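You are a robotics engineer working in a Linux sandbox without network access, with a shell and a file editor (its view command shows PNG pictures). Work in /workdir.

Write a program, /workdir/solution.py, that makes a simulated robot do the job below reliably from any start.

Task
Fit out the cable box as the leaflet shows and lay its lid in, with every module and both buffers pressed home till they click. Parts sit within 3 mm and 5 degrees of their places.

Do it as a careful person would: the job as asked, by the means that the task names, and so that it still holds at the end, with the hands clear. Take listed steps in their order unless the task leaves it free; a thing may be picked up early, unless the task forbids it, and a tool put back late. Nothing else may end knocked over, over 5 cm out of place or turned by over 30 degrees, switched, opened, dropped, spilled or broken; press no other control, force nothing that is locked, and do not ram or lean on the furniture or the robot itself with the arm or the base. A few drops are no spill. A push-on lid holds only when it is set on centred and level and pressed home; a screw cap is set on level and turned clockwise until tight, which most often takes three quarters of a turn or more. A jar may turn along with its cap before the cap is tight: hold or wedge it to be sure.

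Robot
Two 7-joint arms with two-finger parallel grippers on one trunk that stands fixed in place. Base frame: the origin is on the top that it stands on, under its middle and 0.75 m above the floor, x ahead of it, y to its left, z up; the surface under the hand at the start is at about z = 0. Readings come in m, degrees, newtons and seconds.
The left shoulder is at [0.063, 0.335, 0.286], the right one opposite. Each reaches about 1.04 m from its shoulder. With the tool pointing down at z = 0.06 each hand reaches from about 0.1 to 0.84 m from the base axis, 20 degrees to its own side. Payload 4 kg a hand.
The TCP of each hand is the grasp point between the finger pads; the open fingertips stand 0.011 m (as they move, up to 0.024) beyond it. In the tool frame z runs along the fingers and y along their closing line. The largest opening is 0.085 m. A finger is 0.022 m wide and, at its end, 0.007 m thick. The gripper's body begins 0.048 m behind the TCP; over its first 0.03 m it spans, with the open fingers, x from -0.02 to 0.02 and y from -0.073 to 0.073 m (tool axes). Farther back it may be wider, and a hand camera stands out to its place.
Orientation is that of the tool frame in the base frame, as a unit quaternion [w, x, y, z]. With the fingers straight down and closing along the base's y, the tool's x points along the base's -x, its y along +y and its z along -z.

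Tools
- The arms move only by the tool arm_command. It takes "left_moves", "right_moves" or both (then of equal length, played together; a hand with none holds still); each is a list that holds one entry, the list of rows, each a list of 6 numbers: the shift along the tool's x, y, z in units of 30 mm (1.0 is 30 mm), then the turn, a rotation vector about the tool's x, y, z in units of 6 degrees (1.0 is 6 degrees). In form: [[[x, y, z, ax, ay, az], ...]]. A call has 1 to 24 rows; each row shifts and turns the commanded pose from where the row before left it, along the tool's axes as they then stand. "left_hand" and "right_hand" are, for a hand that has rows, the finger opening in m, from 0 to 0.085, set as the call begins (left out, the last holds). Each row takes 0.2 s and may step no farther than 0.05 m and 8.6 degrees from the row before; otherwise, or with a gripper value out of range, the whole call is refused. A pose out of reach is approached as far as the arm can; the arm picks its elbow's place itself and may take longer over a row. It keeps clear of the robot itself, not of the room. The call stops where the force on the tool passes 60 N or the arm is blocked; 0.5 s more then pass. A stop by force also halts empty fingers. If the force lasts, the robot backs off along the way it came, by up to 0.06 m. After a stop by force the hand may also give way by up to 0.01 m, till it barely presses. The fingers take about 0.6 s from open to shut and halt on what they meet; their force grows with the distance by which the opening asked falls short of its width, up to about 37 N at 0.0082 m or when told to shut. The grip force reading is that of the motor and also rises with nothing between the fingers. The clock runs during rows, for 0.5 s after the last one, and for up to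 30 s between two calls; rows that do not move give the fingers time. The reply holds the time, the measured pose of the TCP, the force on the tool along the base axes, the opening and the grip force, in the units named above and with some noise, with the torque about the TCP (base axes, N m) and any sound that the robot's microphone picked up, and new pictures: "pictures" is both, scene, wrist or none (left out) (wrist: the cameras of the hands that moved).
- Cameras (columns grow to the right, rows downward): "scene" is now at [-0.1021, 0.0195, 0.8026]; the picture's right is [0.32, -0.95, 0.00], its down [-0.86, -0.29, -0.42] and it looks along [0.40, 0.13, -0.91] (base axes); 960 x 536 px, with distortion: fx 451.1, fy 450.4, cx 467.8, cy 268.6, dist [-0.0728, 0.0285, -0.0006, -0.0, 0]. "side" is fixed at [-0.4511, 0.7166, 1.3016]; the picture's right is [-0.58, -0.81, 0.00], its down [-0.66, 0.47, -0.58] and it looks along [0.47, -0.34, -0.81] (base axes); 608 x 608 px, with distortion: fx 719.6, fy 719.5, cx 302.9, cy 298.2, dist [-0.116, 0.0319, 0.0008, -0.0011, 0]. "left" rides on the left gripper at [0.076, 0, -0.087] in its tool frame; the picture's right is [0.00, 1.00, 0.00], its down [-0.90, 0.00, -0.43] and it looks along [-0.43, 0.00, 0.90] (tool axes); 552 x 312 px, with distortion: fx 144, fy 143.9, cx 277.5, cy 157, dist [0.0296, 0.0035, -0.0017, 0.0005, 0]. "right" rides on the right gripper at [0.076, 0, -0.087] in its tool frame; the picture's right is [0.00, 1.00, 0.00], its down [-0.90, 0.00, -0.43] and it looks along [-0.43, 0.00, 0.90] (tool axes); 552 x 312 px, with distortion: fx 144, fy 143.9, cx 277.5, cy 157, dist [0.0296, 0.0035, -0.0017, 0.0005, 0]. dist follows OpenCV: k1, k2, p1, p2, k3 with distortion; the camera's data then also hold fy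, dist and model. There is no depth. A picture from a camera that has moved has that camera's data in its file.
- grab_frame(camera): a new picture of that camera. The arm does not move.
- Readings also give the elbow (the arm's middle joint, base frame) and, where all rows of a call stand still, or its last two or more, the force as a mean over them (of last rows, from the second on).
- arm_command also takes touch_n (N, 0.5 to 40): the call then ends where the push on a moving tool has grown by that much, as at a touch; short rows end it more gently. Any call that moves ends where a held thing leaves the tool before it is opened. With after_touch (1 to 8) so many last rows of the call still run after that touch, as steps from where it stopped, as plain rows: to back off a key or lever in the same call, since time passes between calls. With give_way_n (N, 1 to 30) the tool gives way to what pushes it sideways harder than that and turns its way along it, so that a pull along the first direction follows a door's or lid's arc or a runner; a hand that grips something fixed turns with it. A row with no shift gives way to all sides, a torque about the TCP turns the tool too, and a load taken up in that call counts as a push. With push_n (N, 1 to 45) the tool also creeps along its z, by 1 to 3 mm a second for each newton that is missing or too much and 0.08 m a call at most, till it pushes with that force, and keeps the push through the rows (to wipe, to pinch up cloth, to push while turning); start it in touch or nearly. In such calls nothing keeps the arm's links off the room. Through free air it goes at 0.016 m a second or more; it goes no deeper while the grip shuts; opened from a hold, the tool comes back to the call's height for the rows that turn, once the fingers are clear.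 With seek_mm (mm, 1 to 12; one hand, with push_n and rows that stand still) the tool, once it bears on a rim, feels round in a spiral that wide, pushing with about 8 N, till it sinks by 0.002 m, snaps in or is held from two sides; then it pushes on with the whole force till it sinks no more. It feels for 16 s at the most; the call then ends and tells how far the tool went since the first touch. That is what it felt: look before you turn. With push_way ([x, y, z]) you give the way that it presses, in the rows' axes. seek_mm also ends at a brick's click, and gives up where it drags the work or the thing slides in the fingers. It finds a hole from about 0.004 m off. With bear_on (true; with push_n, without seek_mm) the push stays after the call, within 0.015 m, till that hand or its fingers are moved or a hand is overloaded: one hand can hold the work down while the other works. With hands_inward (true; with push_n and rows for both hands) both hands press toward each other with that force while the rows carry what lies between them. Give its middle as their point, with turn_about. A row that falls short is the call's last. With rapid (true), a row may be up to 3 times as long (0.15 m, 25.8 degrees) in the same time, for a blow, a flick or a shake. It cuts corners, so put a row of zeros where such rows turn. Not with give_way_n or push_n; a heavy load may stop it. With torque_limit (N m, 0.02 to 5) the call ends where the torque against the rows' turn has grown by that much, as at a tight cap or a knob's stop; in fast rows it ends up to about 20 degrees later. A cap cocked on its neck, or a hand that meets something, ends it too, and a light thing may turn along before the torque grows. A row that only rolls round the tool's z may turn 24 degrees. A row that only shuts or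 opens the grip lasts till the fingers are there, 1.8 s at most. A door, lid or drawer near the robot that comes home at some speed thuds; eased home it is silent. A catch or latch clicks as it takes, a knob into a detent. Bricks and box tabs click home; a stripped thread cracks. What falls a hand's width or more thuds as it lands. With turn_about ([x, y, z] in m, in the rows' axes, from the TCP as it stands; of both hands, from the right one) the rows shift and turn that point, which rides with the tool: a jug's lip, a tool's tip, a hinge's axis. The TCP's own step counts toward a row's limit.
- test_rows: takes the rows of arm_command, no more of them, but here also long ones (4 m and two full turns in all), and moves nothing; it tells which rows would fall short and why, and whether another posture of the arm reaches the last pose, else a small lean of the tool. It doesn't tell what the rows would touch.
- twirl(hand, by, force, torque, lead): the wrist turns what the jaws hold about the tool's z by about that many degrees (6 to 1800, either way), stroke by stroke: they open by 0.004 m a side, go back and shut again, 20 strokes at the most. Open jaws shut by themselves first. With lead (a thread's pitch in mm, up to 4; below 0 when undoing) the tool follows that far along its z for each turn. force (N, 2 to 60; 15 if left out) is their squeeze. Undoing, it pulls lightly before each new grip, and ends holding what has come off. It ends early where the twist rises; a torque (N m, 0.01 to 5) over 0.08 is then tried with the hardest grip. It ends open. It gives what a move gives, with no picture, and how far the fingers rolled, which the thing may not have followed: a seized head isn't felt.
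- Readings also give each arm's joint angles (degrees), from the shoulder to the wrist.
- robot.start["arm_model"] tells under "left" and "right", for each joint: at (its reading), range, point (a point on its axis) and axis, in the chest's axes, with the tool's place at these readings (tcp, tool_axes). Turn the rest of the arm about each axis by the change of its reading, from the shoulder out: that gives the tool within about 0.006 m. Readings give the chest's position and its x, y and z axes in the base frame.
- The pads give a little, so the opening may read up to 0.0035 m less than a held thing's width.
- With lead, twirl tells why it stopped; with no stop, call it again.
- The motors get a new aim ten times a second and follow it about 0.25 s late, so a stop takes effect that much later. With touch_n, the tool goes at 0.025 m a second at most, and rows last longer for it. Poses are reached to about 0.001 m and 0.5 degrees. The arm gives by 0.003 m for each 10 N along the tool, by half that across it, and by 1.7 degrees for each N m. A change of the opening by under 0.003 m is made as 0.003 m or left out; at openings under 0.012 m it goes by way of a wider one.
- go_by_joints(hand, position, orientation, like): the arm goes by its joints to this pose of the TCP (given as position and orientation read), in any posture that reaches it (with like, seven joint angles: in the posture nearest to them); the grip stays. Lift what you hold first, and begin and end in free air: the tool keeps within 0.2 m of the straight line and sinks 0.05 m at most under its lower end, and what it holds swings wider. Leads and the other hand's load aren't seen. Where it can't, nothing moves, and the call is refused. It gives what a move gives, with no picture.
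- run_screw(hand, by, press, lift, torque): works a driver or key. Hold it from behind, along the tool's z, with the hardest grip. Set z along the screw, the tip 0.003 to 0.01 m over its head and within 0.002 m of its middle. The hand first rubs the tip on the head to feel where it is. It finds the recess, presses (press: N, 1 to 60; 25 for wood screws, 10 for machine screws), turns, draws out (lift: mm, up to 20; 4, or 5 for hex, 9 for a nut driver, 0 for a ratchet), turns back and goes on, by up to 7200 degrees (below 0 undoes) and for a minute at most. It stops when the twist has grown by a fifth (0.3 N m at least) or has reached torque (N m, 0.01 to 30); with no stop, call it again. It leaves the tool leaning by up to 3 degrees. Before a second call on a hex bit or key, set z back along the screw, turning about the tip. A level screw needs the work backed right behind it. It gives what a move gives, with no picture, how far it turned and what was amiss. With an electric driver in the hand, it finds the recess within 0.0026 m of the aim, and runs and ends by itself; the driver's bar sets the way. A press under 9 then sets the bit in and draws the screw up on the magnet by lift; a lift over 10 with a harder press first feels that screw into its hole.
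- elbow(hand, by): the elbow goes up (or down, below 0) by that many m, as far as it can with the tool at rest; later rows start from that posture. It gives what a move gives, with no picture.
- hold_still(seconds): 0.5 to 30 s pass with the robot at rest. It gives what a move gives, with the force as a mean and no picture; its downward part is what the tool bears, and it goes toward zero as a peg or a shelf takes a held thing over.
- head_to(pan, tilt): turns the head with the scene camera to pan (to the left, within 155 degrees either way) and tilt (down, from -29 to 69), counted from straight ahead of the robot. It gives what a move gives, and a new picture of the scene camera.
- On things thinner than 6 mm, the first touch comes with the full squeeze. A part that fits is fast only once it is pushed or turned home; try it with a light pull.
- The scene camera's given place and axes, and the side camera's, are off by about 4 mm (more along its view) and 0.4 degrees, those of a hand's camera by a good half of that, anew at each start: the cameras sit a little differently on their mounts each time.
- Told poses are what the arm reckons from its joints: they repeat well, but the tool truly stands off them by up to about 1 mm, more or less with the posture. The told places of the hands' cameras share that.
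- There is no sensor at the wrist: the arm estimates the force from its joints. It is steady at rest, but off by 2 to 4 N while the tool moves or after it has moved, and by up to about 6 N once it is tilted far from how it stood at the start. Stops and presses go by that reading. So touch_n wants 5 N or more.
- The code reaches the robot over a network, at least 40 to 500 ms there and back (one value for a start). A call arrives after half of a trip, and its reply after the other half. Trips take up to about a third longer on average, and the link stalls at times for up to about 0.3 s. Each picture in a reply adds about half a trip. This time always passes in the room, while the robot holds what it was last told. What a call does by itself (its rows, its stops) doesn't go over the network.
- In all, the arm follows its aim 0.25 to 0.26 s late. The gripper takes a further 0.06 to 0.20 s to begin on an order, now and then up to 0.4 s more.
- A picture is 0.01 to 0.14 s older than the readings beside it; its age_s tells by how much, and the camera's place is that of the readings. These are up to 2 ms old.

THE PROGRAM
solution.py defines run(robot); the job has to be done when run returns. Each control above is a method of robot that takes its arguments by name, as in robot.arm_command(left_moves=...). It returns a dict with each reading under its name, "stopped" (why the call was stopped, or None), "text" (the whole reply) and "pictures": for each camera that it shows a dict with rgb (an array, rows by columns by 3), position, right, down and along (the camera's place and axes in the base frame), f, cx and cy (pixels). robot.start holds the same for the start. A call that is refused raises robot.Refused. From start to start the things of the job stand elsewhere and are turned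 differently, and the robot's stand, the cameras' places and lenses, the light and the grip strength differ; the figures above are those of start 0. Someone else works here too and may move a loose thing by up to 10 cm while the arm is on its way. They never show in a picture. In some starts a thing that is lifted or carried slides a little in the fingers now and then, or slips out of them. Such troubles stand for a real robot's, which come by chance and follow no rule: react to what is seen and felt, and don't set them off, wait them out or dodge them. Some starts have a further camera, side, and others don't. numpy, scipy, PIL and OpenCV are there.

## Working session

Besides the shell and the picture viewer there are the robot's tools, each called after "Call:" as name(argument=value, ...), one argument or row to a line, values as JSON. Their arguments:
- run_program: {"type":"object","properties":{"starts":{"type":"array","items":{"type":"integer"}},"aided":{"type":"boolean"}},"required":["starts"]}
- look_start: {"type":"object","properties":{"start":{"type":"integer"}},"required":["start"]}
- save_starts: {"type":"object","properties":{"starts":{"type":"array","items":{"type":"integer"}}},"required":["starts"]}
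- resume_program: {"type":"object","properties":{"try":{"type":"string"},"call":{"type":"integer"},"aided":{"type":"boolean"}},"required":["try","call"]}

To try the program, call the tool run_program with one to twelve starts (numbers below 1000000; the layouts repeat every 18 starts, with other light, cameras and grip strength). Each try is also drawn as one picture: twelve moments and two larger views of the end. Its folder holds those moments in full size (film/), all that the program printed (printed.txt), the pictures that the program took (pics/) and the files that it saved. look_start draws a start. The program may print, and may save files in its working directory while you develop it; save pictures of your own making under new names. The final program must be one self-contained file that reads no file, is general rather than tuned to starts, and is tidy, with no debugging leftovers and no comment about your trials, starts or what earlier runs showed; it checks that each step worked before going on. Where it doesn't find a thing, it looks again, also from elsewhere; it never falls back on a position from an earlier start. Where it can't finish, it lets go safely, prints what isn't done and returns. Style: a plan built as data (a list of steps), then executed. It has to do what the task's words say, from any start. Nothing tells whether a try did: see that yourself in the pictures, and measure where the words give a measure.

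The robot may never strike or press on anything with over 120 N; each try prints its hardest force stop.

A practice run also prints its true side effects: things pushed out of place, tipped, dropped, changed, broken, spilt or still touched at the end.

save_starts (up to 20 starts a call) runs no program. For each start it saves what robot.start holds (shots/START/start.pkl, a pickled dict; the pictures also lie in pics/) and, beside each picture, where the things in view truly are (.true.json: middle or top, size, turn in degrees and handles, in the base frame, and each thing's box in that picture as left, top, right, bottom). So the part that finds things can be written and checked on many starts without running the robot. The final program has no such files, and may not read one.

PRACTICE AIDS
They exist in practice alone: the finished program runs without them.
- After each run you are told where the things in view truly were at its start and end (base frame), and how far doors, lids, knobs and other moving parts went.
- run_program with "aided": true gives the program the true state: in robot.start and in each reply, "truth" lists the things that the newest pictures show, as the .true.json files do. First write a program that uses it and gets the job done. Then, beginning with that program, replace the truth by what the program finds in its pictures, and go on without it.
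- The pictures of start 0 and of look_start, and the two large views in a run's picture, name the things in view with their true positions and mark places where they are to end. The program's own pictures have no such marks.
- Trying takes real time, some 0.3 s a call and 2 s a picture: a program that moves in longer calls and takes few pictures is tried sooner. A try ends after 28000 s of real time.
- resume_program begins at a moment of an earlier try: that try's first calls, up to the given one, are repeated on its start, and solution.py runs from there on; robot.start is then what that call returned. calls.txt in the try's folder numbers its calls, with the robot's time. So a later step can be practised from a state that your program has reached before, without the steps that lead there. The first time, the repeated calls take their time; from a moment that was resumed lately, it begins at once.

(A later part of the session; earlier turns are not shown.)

```bash
cd /workdir && cat src/10_geometry.py src/20_solids.py src/25_shapes.py
```

```text
"""Fit out the cable box as its leaflet shows and lay the lid in.

Lengths are in metres and angles in degrees; tables of sizes are written in millimetres.
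A pose is a 4 x 4 matrix in the robot's base frame.
"""
import itertools
from collections import defaultdict
from contextlib import contextmanager, suppress
from dataclasses import dataclass, field
from functools import cache, cached_property

import cv2
import numpy as np
from scipy import fft, ndimage
from scipy.sparse.csgraph import dijkstra
from scipy.spatial import KDTree
from scipy.spatial.transform import Rotation

MM = 0.001
HANDS = ("left", "right")


class Trouble(Exception):
    """A piece of work did not go as planned."""


# ---------------------------------------------------------------- poses

def pose(place=(0, 0, 0), axes=None):
    matrix = np.eye(4)
    matrix[:3, 3] = place
    if axes is not None:
        matrix[:3, :3] = axes
    return matrix


def shift(x=0.0, y=0.0, z=0.0):
    return pose((x, y, z))


def turn(x=0.0, y=0.0, z=0.0):
    return pose(axes=cv2.Rodrigues(np.radians([x, y, z]))[0])


def inverse(frame):
    return pose(-frame[:3, :3].T @ frame[:3, 3], frame[:3, :3].T)


def carry(frame, points):
    """Points given in a frame, as seen from outside it."""
    return np.asarray(points) @ frame[:3, :3].T + frame[:3, 3]


def within(frame, points):
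    """Points given outside a frame, as seen from inside it."""
    return (np.asarray(points) - frame[:3, 3]) @ frame[:3, :3]


def raised(frame, height):
    return shift(z=height) @ frame


def twist(first, second):
    """The turn from one pose to another, as a rotation vector in the axes of the first."""
    return Rotation.from_matrix(first[:3, :3].T @ second[:3, :3]).as_rotvec(degrees=True)


def apart(first, second):
    return float(np.linalg.norm(first[:3, 3] - second[:3, 3]))


def between(first, second, step, angle):
    """Poses along the straight way from the first pose (left out) to the second."""
    spin = twist(first, second)
    count = int(max(1, np.ceil(apart(first, second) / step), np.ceil(np.linalg.norm(spin) / angle)))
    return [pose(first[:3, 3] + (second[:3, 3] - first[:3, 3]) * share, (first @ turn(*spin * share))[:3, :3])
            for share in np.arange(1, count + 1) / count]


def heading(vector):
    return float(np.degrees(np.arctan2(vector[1], vector[0])))


def wrapped(angle, period=360.0):
    return (angle + period / 2) % period - period / 2


def ramp(values, low, high):
    return np.clip((values - low) / (high - low), 0, 1)


def unit(vectors):
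    return vectors / (np.linalg.norm(vectors, axis=-1, keepdims=True) + 1e-12)


def spins(axis, angles):
    """Rotation matrices about one axis, for many angles in radians."""
    cross = np.cross(np.eye(3), axis)
    angles = np.asarray(angles)[..., None, None]
    return np.eye(3) + np.sin(angles) * cross + (1 - np.cos(angles)) * (cross @ cross)
# ---------------------------------------------------------------- solids

CORNERS = np.array(list(itertools.product((-1, 1), repeat=3)))


class Solids:
    """A union of boxes, each given as (pose, half sizes, radius by which it is grown and rounded)."""

    def __init__(self, parts=()):
        self.parts = list(parts)

    def __add__(self, other):
        return Solids(self.parts + other.parts)

    def moved(self, frame):
        return Solids((frame @ place, half, radius) for place, half, radius in self.parts)

    def paired(self, axis):
        """These solids together with their mirror image along an axis."""
        flip = np.diag(np.where(np.arange(4) == "xyz".index(axis), -1.0, 1.0))
        return self + Solids((flip @ place @ flip, half, radius) for place, half, radius in self.parts)

    def gaps(self, points):
        """The distance of each point from the surface, below zero inside."""
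        flat = np.reshape(points, (-1, 3)).T
        nearest = np.full(flat.shape[1], np.inf)
        for place, half, radius in self.parts:
            over = np.abs(place[:3, :3].T @ (flat - place[:3, 3:])) - half[:, None]
            gap = np.sqrt((np.maximum(over, 0) ** 2).sum(0)) + np.minimum(over.max(0), 0) - radius
            nearest = np.minimum(nearest, gap)
        return nearest.reshape(np.shape(points)[:-1])

    def reach(self, eye, rays):
        """How far each ray from the eye runs before it enters a solid, in lengths of the ray."""
        flat = np.reshape(rays, (-1, 3)).T
        nearest = np.full(flat.shape[1], np.inf)
        for place, half, radius in self.parts:
            pace = 1 / (place[:3, :3].T @ flat + 1e-12)
            middle, span = -within(place, eye)[:, None] * pace, (half + radius)[:, None] * np.abs(pace)
            enter, leave = (middle - span).max(0), (middle + span).min(0)
            nearest = np.where((enter > 0) & (enter < leave), np.minimum(nearest, enter), nearest)
        return nearest.reshape(np.shape(rays)[:-1])

    def hide(self, eye, points, depth=0.3 * MM):
        rays = points - eye
        return (1 - self.reach(eye, rays)) * np.linalg.norm(rays, axis=-1) > depth

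    def corners(self):
        return np.vstack([carry(place, CORNERS * half) for place, half, _ in self.parts])

    @cached_property
    def balls(self):
        """Balls that fill the solids, as rows of x, y, z and radius."""
        rows = []
        for place, half, radius in self.parts:
            core = half.min()
            spacing = max(1.6 * core + radius, half.max() / 6, 8 * MM)
            steps = [np.linspace(-end, end, 1 + int(np.ceil(2 * end / spacing))) for end in half - core]
            rows += [(*carry(place, centre), core + radius) for centre in itertools.product(*steps)]
            if not radius:
                rows += [(*corner, 0.0) for corner in carry(place, CORNERS * half)]
        return np.array(rows)

    def bottoms(self, places):
        """The height of the lowest point of these solids in each of many poses."""
        return (places[..., 2, :3] @ self.balls[:, :3].T - self.balls[:, 3]).min(-1) + places[..., 2, 3]

    def gaps_to(self, room, places, enough=0.04):
        """The gap between a room and these solids in each of many poses, up to what is enough."""
        flat = places.reshape(-1, 4, 4)
        centres = self.balls[:, :3] @ flat[:, :3, :3].transpose(0, 2, 1) + flat[:, None, :3, 3]
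        lows, highs = (centres - self.balls[:, 3:]).min(1), (centres + self.balls[:, 3:]).max(1)
        nearest = np.full(len(flat), enough)
        for part in room.parts:
            place, half, radius = part
            span = np.abs(place[:3, :3]) @ half + radius
            near = np.maximum(lows - place[:3, 3] - span, place[:3, 3] - span - highs).max(1) < nearest
            if near.any():
                gaps = Solids([part]).gaps(centres[near]) - self.balls[:, 3]
                nearest[near] = np.minimum(nearest[near], gaps.min(1))
        return nearest.reshape(places.shape[:-2])


def extent(*sides):
    """Rows of the low and the high ends of sides in millimetres; a single number n stands for -n to n."""
    return np.array([(-side, side) if np.isscalar(side) else side for side in sides]).T * MM


def block(x, y, z, radius=0):
    low, high = extent(x, y, z)
    return Solids([(pose((low + high) / 2), (high - low) / 2 - radius * MM, radius * MM)])


def rod(start, end, radius):
    way = np.subtract(end, start)
    slope = np.degrees(np.arctan2(np.hypot(*way[:2]), way[2]))
    place = pose(np.add(start, end) / 2) @ turn(z=heading(way)) @ turn(y=slope)
    return Solids([(place, np.array([0, 0, np.linalg.norm(way) / 2]), radius)])


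def drum(radius, z):
    slat = block(radius * np.cos(np.pi / 8), radius * np.sin(np.pi / 8), z)
    return joined(slat.moved(turn(z=angle)) for angle in (0, 45, 90, 135))


def joined(solids):
    return sum(solids, Solids())
# ---------------------------------------------------------------- shapes of the parts

EDGE_STEP = 3 * MM
DOWN = turn(y=180)
ALONG_X, ALONG_Y, ALONG_Z = turn(z=90), turn(), turn(x=90)


def line(start, end, bulge=(0, 0, 0)):
    """Samples of an edge, each a point, a direction and, on a round wall, the wall's normal."""
    way = np.subtract(end, start)
    count = max(1, round(np.linalg.norm(way) / EDGE_STEP))
    return [(start + way * (index + 0.5) / count, unit(way), bulge) for index in range(count)]


def loop(points):
    return [sample for start, end in zip(points, np.roll(points, -1, 0)) for sample in line(start, end)]


def oblong(x, y, z):
    (left, front), (right, back) = extent(x, y)
    return loop([(left, front, z * MM), (right, front, z * MM), (right, back, z * MM), (left, back, z * MM)])


def spokes(count):
    return spins(np.array([0, 0, 1]), np.arange(count) * 2 * np.pi / count)[:, :, 0]


def ring(radius, z, x=0, y=0):
    return [((spoke * radius + (x, y, z)) * MM, np.cross((0, 0, 1), spoke), (0, 0, 0))
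            for spoke in spokes(max(8, round(2 * np.pi * radius * MM / EDGE_STEP)))]


def barrel(radius, z):
    walls = [line((spoke * radius + (0, 0, z[0])) * MM, (spoke * radius + (0, 0, z[1])) * MM, spoke)
             for spoke in spokes(24)]
    return sum(walls, ring(radius, z[0]) + ring(radius, z[1]))


def rims(solids):
    """Samples of the outer edges of a union of boxes."""
    samples = []
    for place, half, _ in solids.parts:
        for first, second in itertools.combinations(CORNERS, 2):
            if (first != second).sum() == 1:
                edge = line(carry(place, first * half), carry(place, second * half))
                around = (CORNERS * (first == second)) @ place[:3, :3].T * 0.2 * MM
                inside = solids.gaps(np.array(edge)[:, :1] + around) < 0
                samples += itertools.compress(edge, inside.sum(1) == 2)
    return samples


@dataclass(eq=False)
class Grasp:
    tool: np.ndarray
    width: float
    cost: float
    spares: tuple


def fingertip(opening):
    """How far the fingertips stand beyond the TCP."""
    return np.sqrt(0.05715 ** 2 - (opening / 2 - 0.0055) ** 2) - 0.033


@cache
def hand_solids(opening):
    """The gripper and its camera in the tool frame."""
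    half, tip = opening / 2 / MM, fingertip(opening) / MM
    joint, knee = np.array([0, half + 26, tip - 51]), np.array([0, 55 + half / 5.3, -60 - half / 1.7])
    finger = (block(11, (half, half + 7), (tip - 37, tip)) + block(7.5, (half + 1, half + 13), (tip - 37, tip - 6.5), 1)
              + block(14, (half, half + 26), (tip - 54, tip - 37), 4)
              + rod((joint + (6, 0, 0)) * MM, (knee + (6, 0, 0)) * MM, 9 * MM).paired("x"))
    return (finger.paired("y") + block(21, 56, (-102, -47), 15) + rod((0, 0, -0.12), (0, 0, -0.31), 0.046)
            + block((-56, -28), 22, (-120, -78), 8) + block((36, 103), 22, (-119, -75), 20)
            + block((28, 80), 48, (-168, -135), 12))


def pinches(point, closing, width, holds, leans=range(-165, 181, 15), spares=(20, 12, 7), cost=0):
    """Grasps round a point. A hold tells how far the fingertips reach past it, and how far they lie beside it;
    a spare by how much wider the fingers may open."""
    frame = pose(np.array(point) * MM) @ closing
    return [Grasp(frame @ turn(y=lean) @ DOWN @ turn(z=flip) @ shift(beside * MM, 0, past * MM - fingertip(width * MM)),
                  width * MM, rank, spares)
            for rank, (past, beside) in enumerate(holds, cost) for lean in leans for flip in (0, 180)]


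def pokes(height, width):
    """Poses of the fingertips just over a part's top, from which to press on it."""
    return pinches((0, 0, height), ALONG_Y, width, [(-8, 0)], range(-30, 31, 15), (0,))


class Shape:
    """A rigid part. Its x runs along the box, its y to the box's back and its z up from its foot."""

    def __init__(self, solids, edges, grasps=(), rests=(), symmetry=1, presses=()):
        self.solids, self.edges, self.presses = solids, np.array(edges, float), presses
        self.corners = solids.corners()
        self.middle = (self.corners.min(0) + self.corners.max(0)) / 2
        self.radius = np.linalg.norm(self.corners - self.middle, axis=1).max()
        self.likes = [turn(z=360 * index / symmetry) for index in range(symmetry)]
        self.rests = [self.laid(rest) for rest in rests]
        lying = np.reshape([rest @ like for rest in self.rests for like in self.likes], (-1, 4, 4))
        self.grasps = [grasp for grasp in grasps if hand_solids(grasp.width).bottoms(lying @ grasp.tool).max() > 0]

    def laid(self, attitude):
        """The pose in which the part, turned like this, lies on a table with its middle over the origin."""
        x, y, _ = attitude[:3, :3] @ self.middle
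        return pose((-x, -y, -(self.edges[:, 0] @ attitude[2, :3]).min()), attitude[:3, :3])

    def showing(self, eye, edges):
        """Which of the edge samples show from an eye that is given in the part's frame."""
        grazing = np.abs((unit(edges[:, 0] - eye) * edges[:, 2]).sum(1)) < np.sin(np.pi / 24)
        return grazing & ~self.solids.hide(eye, edges[:, 0])

    @cached_property
    def sketch(self):
        """A few edge samples, directions all round, and which samples show from each direction."""
        edges = self.edges[np.random.default_rng(0).permutation(len(self.edges))[:180]]
        sights = unit(np.array([way for way in itertools.product(range(-4, 5), repeat=3) if 4 in np.abs(way)]))
        return edges, sights, np.array([self.showing(self.middle + sight * (0.2 + self.radius), edges)
                                        for sight in sights])


UPRIGHT, OVERTURNED = turn(), turn(y=180)
ANY_FACE = (UPRIGHT, turn(y=90), turn(x=90), OVERTURNED)


def box_shape():
    walls = (block(160, 62.5, (0, 3)) + block(160, (59.5, 62.5), (3, 58)).paired("y")
             + (block((157, 160), 59.5, (3, 32)) + block((157, 160), (15, 59.5), (32, 58)).paired("y")).paired("x"))
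    webs = joined(block(x, (-6.6, 30.6), (3, 24)) for x in ((20.9, 34.1), (75.9, 89.1), (130.9, 140)))
    solids = walls + webs.paired("x") + block(140, (-14, -6.6), (3, 24)) + block(140, (30.6, 38), (3, 24))
    grasps = [grasp for y in (-61, 61) for grasp in pinches((0, y, 45), ALONG_Y, 3, [(15, 0)], range(-45, 46, 15))]
    return Shape(solids, rims(solids) + oblong(30, (-50, -30), 4), grasps, [UPRIGHT])


def frame_shape():
    rails = (block(152, (-70.3, -52.6), (15, 18)) + block(152, (51.8, 70.3), (15, 18))
             + block(160, (61.4, 70.3), (18, 22)) + block(165, (64, 67), (0, 15)).paired("y"))
    end = (block((152, 167.6), 70.3, (15, 18)) + block((160, 167.6), (-41.6, 70.3), (18, 22))
           + block((152, 167.6), (-70.3, -41.6), (18, 22)) + block((162, 165), (22, 64), (0, 15)).paired("y")
           + block((120.3, 149), (-55, -25.3), (0, 5.7)))
    solids = rails + end.paired("x")
    grasps = [grasp for y, cost in ((61.2, 0), (-61.4, 4))
              for grasp in pinches((0, y, 18), ALONG_Y, 17.5, [(14, 0), (8, 0)], range(-45, 46, 15), cost=cost)]
    return Shape(solids, rims(solids) + ring(3, 5.7, -130, -35) + ring(3, 5.7, 130, -35), grasps, [UPRIGHT])


def lid_shape():
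    solids = block(159, 50.5, (0, 3)) + block(35, 3, (3, 18))
    grasps = pinches((0, 0, 12), ALONG_Y, 6.5, [(7, 0), (3.5, 0), (1, 0), (-1, 0)], range(-45, 46, 15))
    return Shape(solids, rims(solids), grasps, [UPRIGHT], symmetry=2)


def module_shape():
    solids = block(20.3, 18.3, (0, 17)) + block(22.3, 22.3, (17, 33))
    grasps = (pinches((0, 0, 27), ALONG_Y, 45, [(7, 0), (3, 0)]) + pinches((0, 0, 27), ALONG_X, 45, [(7, 0), (3, 0)])
              + pinches((0, 0, 5), ALONG_Y, 36.6, [(4, 0)], range(135, 226, 15))
              + pinches((0, 0, 5), ALONG_X, 40.6, [(4, 0)], range(135, 226, 15)))
    return Shape(solids, rims(solids), grasps, ANY_FACE, 2, pokes(33, 33))


def grommet_shape():
    solids = block((1.75, 5.8), 18.9, (0, 30)).paired("x") + block(1.75, 14.6, (4, 30))
    grasps = (pinches((0, 0, 22), ALONG_X, 12, [(7, 0), (3, 0)]) + pinches((0, 0, 8), ALONG_X, 12, [(7, 0)], range(135, 226, 15))
              + pinches((0, 0, 15), ALONG_Y, 38, [(4, 0), (-1, 0), (-4.5, 0)]))
    return Shape(solids, rims(solids), grasps, ANY_FACE, symmetry=2)


BUFFER_DRUMS = ((2.75, (0, 6.3)), (6.4, (6.3, 18)))


def buffer_shape():
    grasps = (pinches((0, 0, 15), ALONG_Y, 12.5, [(2, 6)], [30])
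              + pinches((0, 0, 12), ALONG_Y, 12.5, [(4.5, 0), (3, 6), (3, -6)], range(45, 181, 15))
              + pinches((0, 0, 9), ALONG_Z, 18, [(4.5, 0), (3, 7), (3, -7)], [90], cost=2))
    for skew, middle, width in ((22, 12, 16), (72, 9, 19.5)):
        for closing in (turn(x=skew), turn(x=-skew)):
            grasps += pinches((0, 0, middle), closing, width, [(4.5, 0), (3, 6), (3, -6)], range(45, 136, 15), cost=4)
    return Shape(joined(drum(*size) for size in BUFFER_DRUMS), sum((barrel(*size) for size in BUFFER_DRUMS), []),
                 grasps, [turn(y=90), OVERTURNED], 24, pokes(18, 0))


def holder_shape():
    solids = block(45, 18, (0, 12))
    return Shape(solids, rims(solids), rests=[UPRIGHT, turn(x=90)], symmetry=2)


@dataclass(eq=False)
class Kind:
    name: str
    shape: Shape
    colour: str = None
    marks: list = ()


MODULE = module_shape()
BOX = Kind("box", box_shape())
FRAME = Kind("frame", frame_shape())
LID = Kind("lid", lid_shape())
SWITCH = Kind("switch", MODULE, "red", oblong(10, 15.5, 33))
SOCKET = Kind("socket", MODULE, "black", oblong(2, (15.7, 19.7), 33) + oblong(2, (-19.7, -15.7), 33))
CHARGER = Kind("charger", MODULE, "blue", oblong(7, (5.2, 11.2), 33) + oblong(7, (-11.2, -5.2), 33))
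DATA = Kind("data module", MODULE, "white", oblong(6.5, 5.25, 33))
GROMMET = Kind("grommet", grommet_shape(), "black")
BUFFER = Kind("buffer", buffer_shape(), "white")
HOLDER = Kind("buffer holder", holder_shape(), "wood")
```

```bash
cd /workdir && cat src/52_bench.py src/55_arm.py src/64_scout.py
```

```text
# ---------------------------------------------------------------- what is known of the table

TABLE_X, TABLE_Y = (-0.6, 0.6), (-0.7, 0.1)


@dataclass(eq=False)
class Thing:
    kind: Kind
    place: np.ndarray = field(default_factory=pose)
    found: bool = False
    fitted: bool = False

    @property
    def shape(self):
        return self.kind.shape

    @property
    def middle(self):
        return carry(self.place, self.shape.middle)


class Bench:
    """The table and the things on it. The table's extent is counted from the leaflet."""

    def __init__(self, kinds):
        self.things = [Thing(kind, fitted=kind is BOX) for kind in kinds]
        self.leaflet = None
        self.height = 0.0
        self.mounts = defaultdict(pose)

    @property
    def floor(self):
        """How low the arms may go: a thing that is not found may stand anywhere."""
        return self.height + 2.5 * max((thing.shape.middle[2] for thing in self.things if not thing.found), default=0)

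    @property
    def host(self):
        """The box or, once it is on, the frame."""
        return self.the(FRAME if self.the(FRAME).fitted else BOX)

    def the(self, kind):
        return next(thing for thing in self.things if thing.kind is kind)

    def known(self, but=()):
        return [thing for thing in self.things if thing.found and thing not in but]

    def company(self, thing):
        """A thing and all that moves with it."""
        return [other for other in self.things if other is thing or (other.fitted and thing.fitted)]

    def solids(self, but=()):
        return joined(thing.shape.solids.moved(thing.place) for thing in self.known(but))

    def furniture(self):
        return Solids() if self.leaflet is None else (LEAFLET_SOLIDS + WALL).moved(self.leaflet)

    def chart(self, cell, border=0.0):
        return Chart(self.leaflet, np.add(TABLE_X, (border, -border)), np.add(TABLE_Y, (border, -border)), cell)

    def move(self, thing, place):
        change = place @ inverse(thing.place)
        for other in self.company(thing):
            other.place, other.found = place if other is thing else change @ other.place, True

    def lose(self, thing):
        for other in self.company(thing):
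            other.found = False

    def level(self, height):
        """Note the table's height; all things go up or down with it."""
        for thing in self.known():
            thing.place = raised(thing.place, height - self.height)
        self.height = height
# ---------------------------------------------------------------- the robot

WIDE_OPEN = 0.085
STILL = [0.0] * 6
TOUCH = 6


class Refusal(Trouble):
    """The robot has refused a call, and nothing has moved."""


class Body:
    """The link to the robot, its newest readings and its cameras."""

    def __init__(self, robot, bench):
        self.robot, self.bench, self.reading, self.clicks = robot, bench, robot.start, 0
        chest = pose(robot.start["chest position"], np.transpose(robot.start["chest axes"]))
        self.arms = [Arm(name, Chain(robot.start["arm_model"][name], chest), self) for name in HANDS]
        self.fixed_cameras = [camera for camera in robot.start["pictures"] if camera not in HANDS]

    def call(self, control, **arguments):
        try:
            reply = getattr(self.robot, control)(**arguments)
        except self.robot.Refused as refusal:
            raise Refusal(f"the robot refused {control}: {refusal}") from None
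        if "left_position" in reply:
            self.reading = reply
        self.clicks += any(line.startswith("heard") and ("snap" in line or "click" in line)
                           for line in reply["text"].splitlines())
        return reply

    def stand(self):
        return MAST + joined(foot_solids(arm.chain) for arm in self.arms)

    def blinds(self, but=()):
        """What stands on the table and may hide things."""
        return self.stand() + LEAFLET_SOLIDS.moved(self.bench.leaflet) + self.bench.solids(but)

    def free_arms(self):
        """The arms that may move: while one holds a thing, only that one."""
        return [arm for arm in self.arms if not arm.other.held]

    def views(self, reply):
        robot = self.stand() + joined(arm.solids() for arm in self.arms)
        return [View(camera, picture, self.bench.mounts, robot) for camera, picture in reply["pictures"].items()]

    def overview(self):
        """New views of the cameras that stand in the room."""
        return [view for camera in self.fixed_cameras for view in self.views(self.call("grab_frame", camera=camera))]


class Arm:
    """One arm with its gripper. While it works, the other stands upright and out of the way."""

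    def __init__(self, name, chain, body):
        self.name, self.chain, self.body = name, chain, body
        self.held = self.hold = self.grasp = None
        self.failures = []

    def read(self, name):
        return np.array(self.body.reading[f"{self.name}_{name}"])

    @property
    def tool(self):
        return pose(self.read("position"), Rotation.from_quat(np.roll(self.read("orientation"), -1)).as_matrix())

    @property
    def opening(self):
        return float(np.clip(self.read("grip_width"), 0, WIDE_OPEN))

    @property
    def other(self):
        return next(arm for arm in self.body.arms if arm is not self)

    @property
    def parked(self):
        return self.tool[2, 3] > 1.1

    def solids(self):
        return link_solids(self.chain, self.read("joint angles")) + hand_solids(self.opening).moved(self.tool)

    def clearance(self, without=None, other=None):
        """The room as this arm finds it without a thing, and with the other arm parked unless its solids are given."""
        bench, idle = self.body.bench, self.other
        other = other or link_solids(idle.chain, idle.read("joint angles") if idle.parked else idle.parking())
        moving = without or self.held
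        room = (self.body.stand() + other + bench.furniture() + bench.solids(bench.company(moving) if moving else ()))
        load = self.held.shape.solids.moved(self.hold) if self.held else Solids()
        return Clearance(self.chain, room, bench.floor, hand_solids(self.opening) + load)

    def misgivings(self, tool):
        """A cost for each time that work has failed in about this pose."""
        return sum(1.5 for failure in self.failures if apart(failure, tool) < 0.02
                   and np.trace(failure[:3, :3].T @ tool[:3, :3]) > 2.85)

    def parking(self):
        """The nearest upright posture that is well clear of the wall."""
        now, bench = self.read("joint angles"), self.body.bench
        postures = np.array([folded(swing, fold, np.clip(now[6], -90, 90))
                             for fold in UPRIGHT_FOLDS for swing in range(-150, 151, 15)])
        gaps = Clearance(self.chain, MAST + bench.furniture(), bench.floor, hand_solids(WIDE_OPEN)).of_arm(postures)
        return postures[np.argmin(np.abs(postures[:, 0] - now[0]) + 3 * postures[:, 1] - 30 * gaps / MM)]

    def command(self, control, **arguments):
        reply = self.body.call(control, **arguments)
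        if self.held:
            self.body.bench.move(self.held, self.tool @ self.hold)
            narrowed = self.grasp.width - self.opening > min(6 * MM, 0.6 * self.grasp.width)
            if narrowed or "left the tool" in (reply["stopped"] or ""):
                name, self.held = self.held.kind.name, None
                raise Trouble(f"the {name} slipped out of the fingers")
        return reply

    def rows(self, rows, opening=None, **options):
        if opening is not None:
            options[f"{self.name}_hand"] = float(np.clip(opening, 0, WIDE_OPEN))
        return self.command("arm_command", **{f"{self.name}_moves": [rows]}, **options)

    def rows_by(self, goals, step):
        """The rows that lead straight from pose to pose."""
        tools = [self.tool]
        for goal in goals:
            tools += between(tools[-1], goal, step, 6)
        return [np.append(within(last, new[:3, 3]) / (30 * MM), twist(last, new) / 6).tolist()
                for last, new in zip(tools, tools[1:])]

    def reaches(self, goals):
        reply = self.body.call("test_rows", **{f"{self.name}_moves": [self.rows_by(goals, 20 * MM)[:24]]})
        return "fall short" not in reply["text"]

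    def glide(self, goal, step=12 * MM, **options):
        """Move the tool straight to a pose, in rows of at most this step. Tells whether it was stopped."""
        rows = self.rows_by([goal], step)
        return any(self.rows(rows[first:first + 24], **options)["stopped"] for first in range(0, len(rows), 24))

    def feel(self, goal, step=1.5 * MM):
        """Glide towards a pose till the tool meets something. Tells whether it did, as two stops in one place show."""
        stop = None
        while self.glide(goal, step, touch_n=TOUCH):
            if stop is not None and apart(stop, self.tool) < 0.8 * MM:
                return True
            stop = self.tool
        return False

    def press(self, force):
        self.glide(raised(self.tool, -force * 0.9 * MM), force * 0.05 * MM, touch_n=force)

    def seek(self):
        """Feel round for the opening that the held thing is to sink into. Tells whether it sank."""
        height = self.tool[2, 3]
        self.rows([STILL] * 2, push_n=10, seek_mm=4, push_way=(-self.tool[2, :3]).tolist())
        return self.tool[2, 3] < height - 1.5 * MM

    def spread(self, opening):
        self.rows([STILL], opening)

    def release(self, opening):
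        self.held = None
        self.spread(opening)

    def look(self):
        return self.body.views(self.rows([STILL], pictures="wrist"))[0]

    def park(self):
        if not self.parked:
            self.follow(self.parking())

    def travel(self, posture):
        self.other.park()
        self.follow(posture)

    def follow(self, goal):
        """Go to a posture by a route that is clear of everything known."""
        route = self.clearance(other=self.other.solids()).route(self.read("joint angles"), goal)
        for start, end in zip(route, route[1:]):
            self.hop(start, end)

    def hop(self, start, end):
        """Move the joints evenly, in pieces that the robot accepts and along which the tool keeps near a line."""
        tools = self.chain.forward(np.linspace(start, end, 9))[0]
        path, orientation = tools[:, :3, 3], np.roll(Rotation.from_matrix(tools[-1, :3, :3]).as_quat(), 1)
        sag = min(path[0, 2], path[-1, 2]) - path[:, 2].min()
        if np.linalg.norm(path - np.linspace(path[0], path[-1], 9), axis=1).max() < 0.16 and sag < 0.03:
            with suppress(Refusal):
                reply = self.command("go_by_joints", hand=self.name, position=path[-1].tolist(),
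                                     orientation=orientation.tolist(), like=end.tolist())
                if reply["stopped"]:
                    raise Trouble(f"the {self.name} arm was stopped on its way: {reply['stopped']}")
                return
        if np.abs(end - start).max() > 8:
            self.hop(start, (start + end) / 2)
            self.hop((start + end) / 2, end)
        elif self.glide(tools[-1]):
            raise Trouble(f"the {self.name} arm was stopped on its way")
# ---------------------------------------------------------------- keeping track of things

SURE, LIKELY = 0.46, 0.38
BORNE_OUT = 0.4


class Scout:
    """Finds the things and keeps their places up to date."""

    def __init__(self, body):
        self.body, self.bench, self.views = body, body.bench, []

    def take_stock(self):
        body, bench = self.body, self.bench
        self.find_table()
        self.views = body.overview()
        self.views += survey(body, self.views)
        for thing in bench.things:
            if thing.kind is BOX:
                guess = Evidence(bench, self.views, body.blinds()).large(BOX, play((10, 10, 10), (0, 0, 10)))
                self.note(thing, guess)
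            else:
                self.find(thing, self.views)
            if not thing.kind.colour:
                self.calibrate(3 * MM)

    def find_table(self):
        """Find the leaflet, which tells where the wall and the table's edges are, and park the arms."""
        body, bench = self.body, self.bench
        views = body.views(body.reading)
        bench.leaflet = find_leaflet(views)
        for arm, angle in itertools.product(body.arms, (90, -90, -90, 90)):
            if bench.leaflet is None:
                arm.glide(arm.tool @ turn(z=angle))
                views.append(arm.look())
                bench.leaflet = find_leaflet(views)
        if bench.leaflet is None:
            raise Trouble("the leaflet is not to be seen")
        for arm in sorted(body.arms, key=lambda arm: abs(arm.tool[1, 3])):
            arm.park()

    def calibrate(self, lift=0.0):
        """Fit the cameras' mounts and all things together; with lift also the table's height."""
        bench, things = self.bench, self.bench.known()
        guesses = [Guess(thing.shape, thing.place, LEVEL, self.body.blinds([thing])) for thing in things]
        for thing, guess in zip(things, adjust(guesses, self.views, WIDE, bench.mounts, lift)):
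            thing.place = guess.place
        bench.height = bench.the(BOX).place[2, 3]
        board = raised(bench.leaflet, bench.height - bench.leaflet[2, 3]) @ LEAFLET_BOARD
        sheet = fit(LEAFLET_SHEET, board, self.views, LEVEL, bench.solids(), (8, 8) + WIDE)
        if sheet.support > BORNE_OUT:
            bench.leaflet = sheet.place @ inverse(LEAFLET_BOARD)

    def find(self, thing, views):
        """Search views for a thing that lies anywhere on the table. Tells whether it was found."""
        bench, kind = self.bench, thing.kind
        blinds = self.body.blinds(bench.company(thing))
        evidence = Evidence(bench, views, blinds)
        if not kind.colour:
            guess = evidence.large(kind, LEVEL, thing.place[2, 3] - bench.height if thing.fitted else 0.0)
            return self.note(thing, guess, guess.support > 0.35)
        guesses = []
        for spot in evidence.spots(kind)[:16]:
            guesses += evidence.resting(kind, spot)
            if guesses and guesses[-1].score > SURE + 0.04:
                return self.note(thing, guesses[-1])
        for rough in sorted(guesses, key=lambda guess: -guess.score)[:4]:
            spot = carry(rough.place, kind.shape.middle)
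            closer = Evidence(bench, close_views(self.body, spot, kind.shape.radius, blinds), blinds)
            if any(self.note(thing, guess, guess.score > SURE) for guess in closer.resting(kind, spot)):
                return True
        return False

    def locate(self, thing):
        """Look closely at a thing. Where it is not, search for it, nearby at first and then all over the table."""
        if thing.found and self.examine(thing):
            return
        for around in (thing.middle, None, None):
            self.bench.lose(thing)
            if self.find(thing, survey(self.body, around=around) + self.body.overview()) and self.examine(thing):
                return
        raise Trouble(f"the {thing.kind.name} is not to be found")

    def examine(self, thing):
        """Look closely at where a thing should be. Tells whether it is there or just beside."""
        bench, kind, shape = self.bench, thing.kind, thing.shape
        views = close_views(self.body, thing.middle, shape.radius, self.body.blinds(bench.company(thing)))
        aloft = shape.solids.bottoms(thing.place) > bench.height + 2 * MM and not thing.fitted
        if aloft:
            self.refit(bench.host, views)
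        evidence = Evidence(bench, views, self.body.blinds(bench.company(thing)))
        if not evidence.views:
            return False
        guesses = [evidence.hunt(kind, [thing.place] * 24, LEVEL, evidence.views, 3 * MM)]
        if aloft:
            guesses.append(evidence.hunt(kind, [thing.place] * 24, FREE, evidence.views, 3 * MM))
        elif kind.colour and (guesses[0].score < SURE + 0.1 or kind is BUFFER):
            guesses += evidence.resting(kind, thing.middle)
        guess = max(guesses, key=lambda guess: guess.score - 0.05 * (guess.play is FREE))
        if kind.marks:
            guess.place = max(guess.place, guess.place @ turn(z=90), key=lambda place: evidence.marked(kind, place))
        return self.note(thing, guess, guess.score > LIKELY)

    def refit(self, thing, views):
        """Note a level thing's place as these views show it. Gives False where they show that it is not there."""
        blinds = self.body.blinds([thing])
        evidence = Evidence(self.bench, views, blinds)
        if evidence.faint(thing.kind, thing.place):
            views = evidence.nearest(thing.middle, 2)
            guess = views and evidence.hunt(BUFFER, [thing.place] * 24, LEVEL, views, 1.5 * MM)
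            return not views or self.note(thing, guess, guess.score > LIKELY)
        guess = max((fit(thing.shape, thing.place, views, freedom, blinds, reaches)
                     for freedom, reaches in ((STEADY, FINE), (LEVEL, WIDE))),
                    key=lambda guess: guess.support + 0.03 * (guess.play is STEADY))
        return guess.shown < 15 or self.note(thing, guess, guess.support > BORNE_OUT)

    def study_hold(self, arm, views):
        """Note how the held thing sits in the fingers, which may have let it slide."""
        shape, place, blinds = arm.held.shape, arm.held.place, self.body.blinds(self.bench.company(arm.held))
        firm = fit(shape, place, views, play((0.3, 0.7, 0.5), (0.3, 0.5, 0.5), arm.tool), blinds, (3,) + FINE)
        sliding = play((0.3, 0.3, 4), (0, 0, 0)) + play((0, 0, 0), (0.3, 3, 0.5), arm.tool)
        slid = max((fit(shape, raised(place, height * MM), views, sliding, blinds, WIDE[2:]) for height in (2, -1, -4, -7)),
                   key=lambda guess: guess.support)
        guess = slid if slid.support > firm.support + 0.08 else firm
        if self.note(arm.held, guess, guess.support > 0.3):
            arm.hold = inverse(arm.tool) @ guess.place

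    def note(self, thing, guess, good=True):
        if good:
            self.bench.move(thing, guess.place)
        return good
```

```bash
cd /workdir && cat src/30_view.py src/35_fit.py src/70_grasps.py
```

```text
# ---------------------------------------------------------------- pictures

DEPTH_STEP = 4


class View:
    """One picture, with its camera's place and with the robot as it stood in it."""

    def __init__(self, camera, picture, mounts, robot):
        self.camera, self.rgb, self.mounts = camera, picture["rgb"], mounts
        self.told = pose(picture["position"], np.transpose([picture["right"], picture["down"], picture["along"]]))
        self.focal = np.array([picture["f"], picture.get("fy", picture["f"])])
        self.centre = np.array([picture["cx"], picture["cy"]])
        self.distortion = np.array(picture.get("dist", np.zeros(5)), float)
        self.robot = Solids((place, half, radius + MM) for place, half, radius in robot.parts)

    @property
    def place(self):
        return self.told @ self.mounts[self.camera]

    @property
    def eye(self):
        return self.place[:3, 3]

    def pixels(self, points):
        x, y, depth = np.moveaxis(within(self.place, points).astype(np.float32), -1, 0)
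        depth = np.maximum(depth, 1e-6)
        x, y = np.clip(x / depth, -4, 4), np.clip(y / depth, -4, 4)
        k1, k2, p1, p2, k3, fx, fy, cx, cy = np.concatenate([self.distortion, self.focal, self.centre]).tolist()
        square = x * x + y * y
        scale = 1 + square * (k1 + square * (k2 + square * k3)) + 2 * (p1 * y + p2 * x)
        return np.stack([fx * (x * scale + p2 * square) + cx, fy * (y * scale + p1 * square) + cy], -1)

    def grain(self, points):
        """The size of a pixel at these points."""
        return np.linalg.norm(np.asarray(points) - self.eye, axis=-1) / self.focal[0]

    def depths(self, solids):
        """A coarse picture of the distance to the solids."""
        rows, columns = np.mgrid[:self.rgb.shape[0]:DEPTH_STEP, :self.rgb.shape[1]:DEPTH_STEP]
        bent = (np.stack([columns, rows], -1) - self.centre) / self.focal
        straight = cv2.undistortPoints(bent.reshape(-1, 1, 2), np.eye(3), self.distortion).reshape(bent.shape)
        rays = unit(np.dstack([straight, np.ones(rows.shape)])) @ self.place[:3, :3].T
        depths = np.minimum(solids.reach(self.eye, rays), 9).astype(np.float32)
        depths[[0, -1]] = depths[:, [0, -1]] = 0
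        return depths

    @cached_property
    def robot_depths(self):
        return cv2.erode(self.depths(self.robot), np.ones((3, 3)))

    def frames(self, points):
        pixels = self.pixels(points)
        return ((pixels > 4) & (pixels < np.array(self.rgb.shape[1::-1]) - 5)).all(-1)

    def sees(self, points, depths=None, pixels=None):
        """Whether the points lie in the picture, and before the robot or whatever the depths show."""
        depths = self.robot_depths if depths is None else depths
        pixels = self.pixels(points) if pixels is None else pixels
        return ((points - self.eye) ** 2).sum(-1) < sample(depths, pixels / DEPTH_STEP, cv2.INTER_NEAREST) ** 2

    def shades(self):
        return np.log(cv2.GaussianBlur(self.rgb.astype(np.float32), (0, 0), 0.7) + 12)

    @cached_property
    def ridges(self):
        return ridges(self.shades())

    @cached_property
    def noise(self):
        """The step in colour that the picture's grain alone may bring about."""
        smooth = cv2.blur(self.rgb.astype(np.float32), (1, 3))
        return 2 + 2 * float(np.percentile(np.linalg.norm(smooth[:, 2:] - smooth[:, :-2], axis=2), 35))


def ridges(shades, counted=Ellipsis):
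    """The edges in a picture: at each pixel a vector up to 1 long, at twice the angle of the edge."""
    across, down = cv2.Scharr(shades, -1, 1, 0), cv2.Scharr(shades, -1, 0, 1)
    energy = (across ** 2 + down ** 2).sum(2)
    level = cv2.dilate(energy, np.ones((3, 3))) + 5 * np.percentile(energy[counted], 40) + 0.3
    return np.dstack([(down ** 2 - across ** 2).sum(2) / level, -2 * (across * down).sum(2) / level])


def sample(image, pixels, mode=cv2.INTER_LINEAR):
    grid = np.asarray(pixels, np.float32).reshape(len(pixels), -1, 2)
    return cv2.remap(image, grid, None, mode).reshape(np.shape(pixels)[:-1] + image.shape[2:])


def as_complex(pairs):
    return pairs[..., 0] + 1j * pairs[..., 1]


class Chart:
    """A level grid over the table, on which many views are laid together."""

    def __init__(self, frame, x, y, cell):
        self.frame, self.cell = frame, cell
        self.grid = carry(frame, np.stack(np.meshgrid(np.arange(*x, cell), np.arange(*y, cell), 0.0), -1)[:, :, 0])

    def points(self, height):
        return self.grid * (1, 1, 0) + (0, 0, height)

    def sweep(self, layers, turning, step):
        """For each heading, the level pose at which a pattern fits best; the best of them come first.

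        A layer is a map, the pattern's points in it and their values. Values turn `turning` times with the pattern.
        """
        size = self.grid.shape[:2]
        padded = [fft.next_fast_len(side + int(0.25 / self.cell)) for side in size]
        spectra = [fft.fft2(values.astype(np.complex64), padded) for values, _, _ in layers]
        found = []
        for yaw in np.arange(0, 360, step):
            total = 0
            for spectrum, (_, points, values) in zip(spectra, layers):
                columns, rows, _ = np.round(carry(turn(z=yaw), points) / self.cell).astype(int).T
                pattern = np.zeros(padded, np.complex64)
                np.add.at(pattern, (rows, columns), values * np.exp(1j * turning * np.radians(yaw)))
                total = total + spectrum * fft.fft2(pattern).conj()
            scores = fft.ifft2(total).real[:size[0], :size[1]]
            cell = np.unravel_index(scores.argmax(), size)
            found.append((scores[cell], pose(self.grid[cell] * (1, 1, 0), (self.frame @ turn(z=yaw))[:3, :3])))
        return [place for _, place in sorted(found, key=lambda entry: -entry[0])]
# ---------------------------------------------------------------- fitting shapes to the edges in pictures

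CAMERA_PLAY = np.array([3 * MM] * 3 + [np.radians(0.4)] * 3)
# How many pixels off an edge is looked for, round by round.
FINE, WIDE = (2, 1.5, 1.5), (6, 5, 4, 3, 2, 1.5, 1.5)


def play(shifts, turns, frame=pose()):
    """How far a pose may give along and about the axes of a frame, in millimetres and degrees."""
    return np.kron(np.eye(2), frame[:3, :3]) * np.concatenate([np.multiply(shifts, MM), np.radians(turns)])


STEADY, LEVEL, FREE = play((1, 1, 0), (0, 0, 1)), play((10, 10, 0), (0, 0, 10)), play((10, 10, 10), (10, 10, 10))


def nudged(place, pivot, change):
    return pose(pivot + change[:3]) @ turn(*np.degrees(change[3:])) @ pose(-pivot) @ place


class Sighting:
    """The edges of a part that one view should show."""

    def __init__(self, shape, place, view, blinds):
        points = carry(place, shape.edges[:, 0])
        shown = view.frames(points)
        shown[shown] = shape.showing(within(place, view.eye), shape.edges[shown])
        shown[shown] = ~(blinds.hide(view.eye, points[shown], 2 * MM) | view.robot.hide(view.eye, points[shown]))
        self.view, self.edges = view, shape.edges[shown]

    def measure(self, place, reach):
        """For each edge sample: its point, the pixels by which a metre's shift moves it across, the pixels by
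        which the picture's edge lies off it, its weight, and how clear that edge is."""
        points = carry(place, self.edges[:, 0])
        pixels = self.view.pixels(points)
        slopes = (self.view.pixels(points[:, None] + np.eye(3) * MM) - pixels[:, None]) / MM
        stretch = np.einsum("ni,nij->nj", self.edges[:, 1] @ place[:3, :3].T, slopes) * EDGE_STEP
        along = unit(stretch)
        across = along[:, ::-1] * (-1, 1)
        misses, clear = self.nearest_edges(pixels, along, across, reach)
        weights = np.minimum(np.linalg.norm(stretch, axis=1) / 3, 1)
        pairs = KDTree(pixels).query_pairs(4, output_type="ndarray").T
        spacing = np.abs(((pixels[pairs[0]] - pixels[pairs[1]]) * across[pairs[0]]).sum(1))
        parallel = np.abs((along[pairs[0]] * along[pairs[1]]).sum(1)) > 0.95
        weights[pairs[:, parallel & (spacing > 0.6) & (spacing < 3)]] *= 0.25
        return points, np.einsum("nij,nj->ni", slopes, across), misses, weights, clear

    def nearest_edges(self, pixels, along, across, reach):
        steps = np.arange(-reach - 1.25, reach + 1.3, 0.5)
        strips = (pixels[:, None, None] + across[:, None, None] * steps[:, None, None]
                  + along[:, None, None] * np.array([-1.2, 0, 1.2])[:, None])
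        profiles = sample(self.view.rgb, strips).mean(2)
        rises = np.linalg.norm(profiles[:, 3:] - profiles[:, :-3], axis=2)
        before, rise, after, offsets = rises[:, :-2], rises[:, 1:-1], rises[:, 2:], steps[1:-4] + 0.75
        peaks = rise * ((rise > before) & (rise >= after))
        best = np.arange(len(pixels)), (peaks * np.exp(-(offsets / reach) ** 2)).argmax(1)
        bend = np.minimum(before - 2 * rise + after, -1e-6)
        return offsets[best[1]] + ((before - after) / bend)[best] / 4, np.clip(peaks[best] / self.view.noise - 1, 0, 1)


@dataclass(eq=False)
class Guess:
    """A pose of a shape, with the share of its edges that the pictures bear out and how much of them they show."""
    shape: Shape
    place: np.ndarray
    play: np.ndarray
    blinds: Solids
    support: float = 0.0
    shown: float = 0.0
    score: float = 0.0


def adjust(guesses, views, reaches, mounts=None, lift=0.0):
    """Move the guesses onto the edges in the views; with mounts the cameras give too, with lift the table does."""
    cameras = sorted({view.camera for view in views}) if mounts is not None else []
    sightings = [(index, guess, Sighting(guess.shape, guess.place, view, guess.blinds))
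                 for index, guess in enumerate(guesses) for view in views]
    sightings = [entry for entry in sightings if len(entry[2].edges) > 3]
    total = np.zeros((len(guesses) + len(cameras) + 1, 6))
    for reach in reaches if sightings else ():
        levers, offsets, trusts, tallies = [], [], [], np.zeros((len(guesses), 2))
        for index, guess, sighting in sightings:
            points, pulls, misses, weights, clear = sighting.measure(guess.place, reach)
            lever, view = np.zeros((len(points), *total.shape)), sighting.view
            arms = points - carry(guess.place, guess.shape.middle)
            lever[:, index] = np.hstack([pulls, np.cross(arms, pulls)]) @ guess.play
            lever[:, -1, 0] = pulls[:, 2] * lift
            if cameras:
                pulls = pulls @ view.place[:3, :3]
                lever[:, len(guesses) + cameras.index(view.camera)] = -CAMERA_PLAY * np.hstack(
                    [pulls, np.cross(within(view.place, points), pulls)])
            levers.append(lever.reshape(len(points), -1))
            offsets.append(misses)
            trusts.append(weights * clear)
            tallies[index] += (weights * clear * np.exp(-(misses / 1.1) ** 4)).sum(), weights.sum()
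        step = robust_step(np.vstack(levers), np.concatenate(offsets), np.concatenate(trusts), total.ravel(), reach / 3)
        step = step.reshape(total.shape)
        total += step
        for guess, change, (borne, shown) in zip(guesses, step, tallies):
            moved = nudged(guess.place, carry(guess.place, guess.shape.middle), guess.play @ change)
            guess.place, guess.support, guess.shown = raised(moved, step[-1, 0] * lift), borne / (shown + 1), shown
        for camera, change in zip(cameras, step[len(guesses):]):
            mounts[camera] = mounts[camera] @ nudged(pose(), np.zeros(3), change * CAMERA_PLAY)
    return guesses


def robust_step(levers, offsets, trusts, so_far, scale):
    """The least-squares step that explains the offsets, heeding far-off ones little and keeping the total small."""
    step = np.zeros(len(so_far))
    for width in scale * np.array([3, 2, 1, 1]):
        weighted = levers.T * (trusts / (1 + ((offsets - levers @ step) / width) ** 2))
        step = np.linalg.solve(weighted @ levers + np.eye(len(step)), weighted @ offsets - so_far)
    return step


def fit(shape, place, views, freedom, blinds, reaches):
    return adjust([Guess(shape, place, freedom, blinds)], views, reaches)[0]
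# ---------------------------------------------------------------- choosing grasps

LEAD = 60 * MM
MOUTH = 6 * MM
STEEPEST = 63


@dataclass(eq=False)
class Approach:
    """How an arm comes to a part at a place: from its hover along the lead to the mouth, and from there straight down."""
    arm: Arm
    grasp: Grasp
    like: np.ndarray
    stroke: np.ndarray
    opening: float
    posture: np.ndarray
    cost: float

    def poses(self, place):
        """The tool at the hover, at the mouth and on the part, for a part that lies about as planned."""
        tool = place @ self.like @ self.grasp.tool
        return [pose(stop[:3, 3] - self.stroke[-1, :3, 3]) @ tool for stop in self.stroke[::2]]


def approaches(arms, thing, place, grasps, entry=0.0, laden=True):
    """The best approach for each arm and grasp that can get at a thing in a place, and take it along if laden."""
    options = [(grasp, like, place @ like @ grasp.tool) for grasp in grasps for like in thing.shape.likes]
    options = [option for option in options if -option[2][2, 2] > np.cos(np.radians(STEEPEST))]
    found = []
    for width in {grasp.width for grasp, _, _ in options}:
        shut = hand_solids(width)
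        clear = [(grasp, like, tool) for grasp, like, tool in options
                 if grasp.width == width and shut.bottoms(tool) > arms[0].body.bench.height + 0.3 * MM]
        found += [approach for arm in arms if clear for approach in weighed(arm, thing, place, clear, entry, laden)]
    return {(approach.arm, approach.grasp): approach for approach in sorted(found, key=lambda approach: -approach.cost)}


def weighed(arm, thing, place, options, entry, laden):
    """The approaches that an arm can make for grasps of one width, with their costs."""
    picks, strokes = [], []
    for grasp, like, tool in options:
        mouth = raised(tool, entry + MOUTH)
        for way in [np.array([0, 0, 1])] + [-tool[:3, 2]] * bool(tool[2, 2] > -0.9):
            picks.append((grasp, like))
            strokes.append([pose(way * LEAD) @ mouth, pose(way * LEAD / 2) @ mouth, mouth, raised(tool, entry / 2), tool])
    strokes, clearance = np.array(strokes), arm.clearance(without=thing)
    postures, costs = clearance.postures(strokes[:, ::2])
    costs += 4 * (1 + strokes[:, -1, 2, 2]) + [0.5 * grasp.cost + arm.misgivings(stroke[-1])
                                                for (grasp, _), stroke in zip(picks, strokes)]
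    usable = np.flatnonzero(np.isfinite(costs))
    if laden:
        lifted = np.tile(place, (len(usable), 2, 1, 1))
        lifted[..., :3, 3] += strokes[usable, :2, :3, 3] - strokes[usable, -1:, :3, 3]
        usable = usable[thing.shape.solids.gaps_to(clearance.room, lifted).min(1) > 3 * MM]
    room = clearance.room + thing.shape.solids.moved(place)
    for rank, spare in enumerate(picks[0][0].spares):
        opening = picks[0][0].width + spare * MM
        gaps = hand_solids(opening).gaps_to(room, strokes[usable], 8 * MM).min(1)
        for index, gap in zip(usable, gaps):
            if gap > 1.2 * MM:
                yield Approach(arm, *picks[index], strokes[index], opening, postures[index],
                               costs[index] + 0.1 * rank + 1.5 * ramp(gap, 7 * MM, MM) ** 2)
        usable = usable[(gaps < 5 * MM) & (gaps > -6 * MM)]


def free_spots(body, thing):
    """Points of the table with room round them; those that both arms reach well come first."""
    bench = body.bench
    points = bench.chart(0.02, 0.1).points(bench.height).reshape(-1, 3)
    room = body.blinds(bench.company(thing)).gaps(points + (0, 0, 15 * MM)) - thing.shape.radius
    strain = np.max([np.abs(np.linalg.norm((points - arm.chain.shoulder)[:, :2], axis=1) - 0.47) for arm in body.arms], 0)
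    spots = []
    for index in np.argsort(np.maximum(strain, 0.15) - np.minimum(room, 0.12)):
        if room[index] > 25 * MM and all(np.linalg.norm(points[index] - spot) > 0.09 for spot in spots):
            spots.append(points[index])
    return spots


def stopovers(thing, spot):
    """Poses in which a part can be laid down at a spot, to be taken up again in another way."""
    rests = thing.shape.rests
    righted = abs(thing.place[2, 2] - rests[0][2, 2]) < 0.3
    return [pose(spot) @ turn(z=yaw) @ rest for rest in (rests[:1] if righted else rests[:-1])
            for yaw in range(0, 180 if rest[2, 2] > 0.9 and len(thing.shape.likes) > 1 else 360, 45)]


def best_pair(takes, gives):
    """The cheapest two approaches, one of each kind, that share arm and grasp, with their cost."""
    return min(((takes[key].cost + gives[key].cost + 2, takes[key], gives[key]) for key in takes if key in gives),
               key=lambda entry: entry[0], default=(np.inf, None, None))


def next_move(body, thing, seat, entry):
    """The first leg of the best way to bring a thing to its seat: how to take it, how to give it and where."""
    def ways(place, height=0.0):
        return approaches(body.arms, thing, place, thing.shape.grasps, height)

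    places = [thing.place, seat]
    stands = [ways(thing.place, entry * (apart(thing.place, seat) < entry + MOUTH)), ways(seat, entry)]
    if not all(stands):
        raise Trouble(f"no hand can get at {'the seat of ' * bool(stands[0])}the {thing.kind.name}")
    for tried, spot in enumerate(free_spots(body, thing)[:14] + [None]):
        costs = np.array([[best_pair(takes, gives)[0] for gives in stands] for takes in stands])
        lengths, onward = dijkstra(costs, indices=1, return_predecessors=True)
        if spot is None or lengths[0] < 5.5 + 1.5 * tried:
            break
        places += stopovers(thing, spot)
        stands += [ways(place) for place in places[len(stands):]]
    if np.isinf(lengths[0]):
        raise Trouble(f"there is no way to bring the {thing.kind.name} to its seat")
    return *best_pair(stands[0], stands[onward[0]])[1:], places[onward[0]]


def box_shift(body, steps):
    """How to take the box and where to shift it so that the hands get at the seats; (None, None) if it is to stay."""
    bench, box = body.bench, body.bench.the(BOX)
    start, room = box.place, body.blinds(bench.company(box))

    def handy(step, place):
        bench.move(box, place)
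        ways = approaches(body.arms, Thing(step.kind), place @ step.seat, step.kind.shape.grasps, step.entry)
        bench.move(box, start)
        return any(way.cost < 3.2 for way in ways.values())

    def ways(place):
        return approaches(body.arms, box, place, box.shape.grasps, 30 * MM, laden=False)

    awkward = [step for step in steps if not handy(step, start)]
    places = np.array([start @ pose(spoke * length) @ turn(z=yaw)
                       for yaw in (0, 12, -12, 24, -24) for length in (0.044, 0.025) for spoke in spokes(12)])
    ways_there = np.array([between(start, place, apart(start, place) / 3.5, 90) for place in places])
    corners = np.array([within(bench.leaflet, carry(place, box.shape.corners))[:, :2] for place in places])
    clear = ((box.shape.solids.gaps_to(room, ways_there) > np.array([1, 2, 4, 12]) * MM).all(1)
             & (corners > (TABLE_X[0], TABLE_Y[0])).all((1, 2)) & (corners[..., 0] < TABLE_X[1]).all(1))
    for place in places[clear] if awkward else ():
        if all(handy(step, place) for step in awkward + steps):
            cost, take, _ = best_pair(ways(start), ways(place))
            if np.isfinite(cost):
                return take, place
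    return None, None
```

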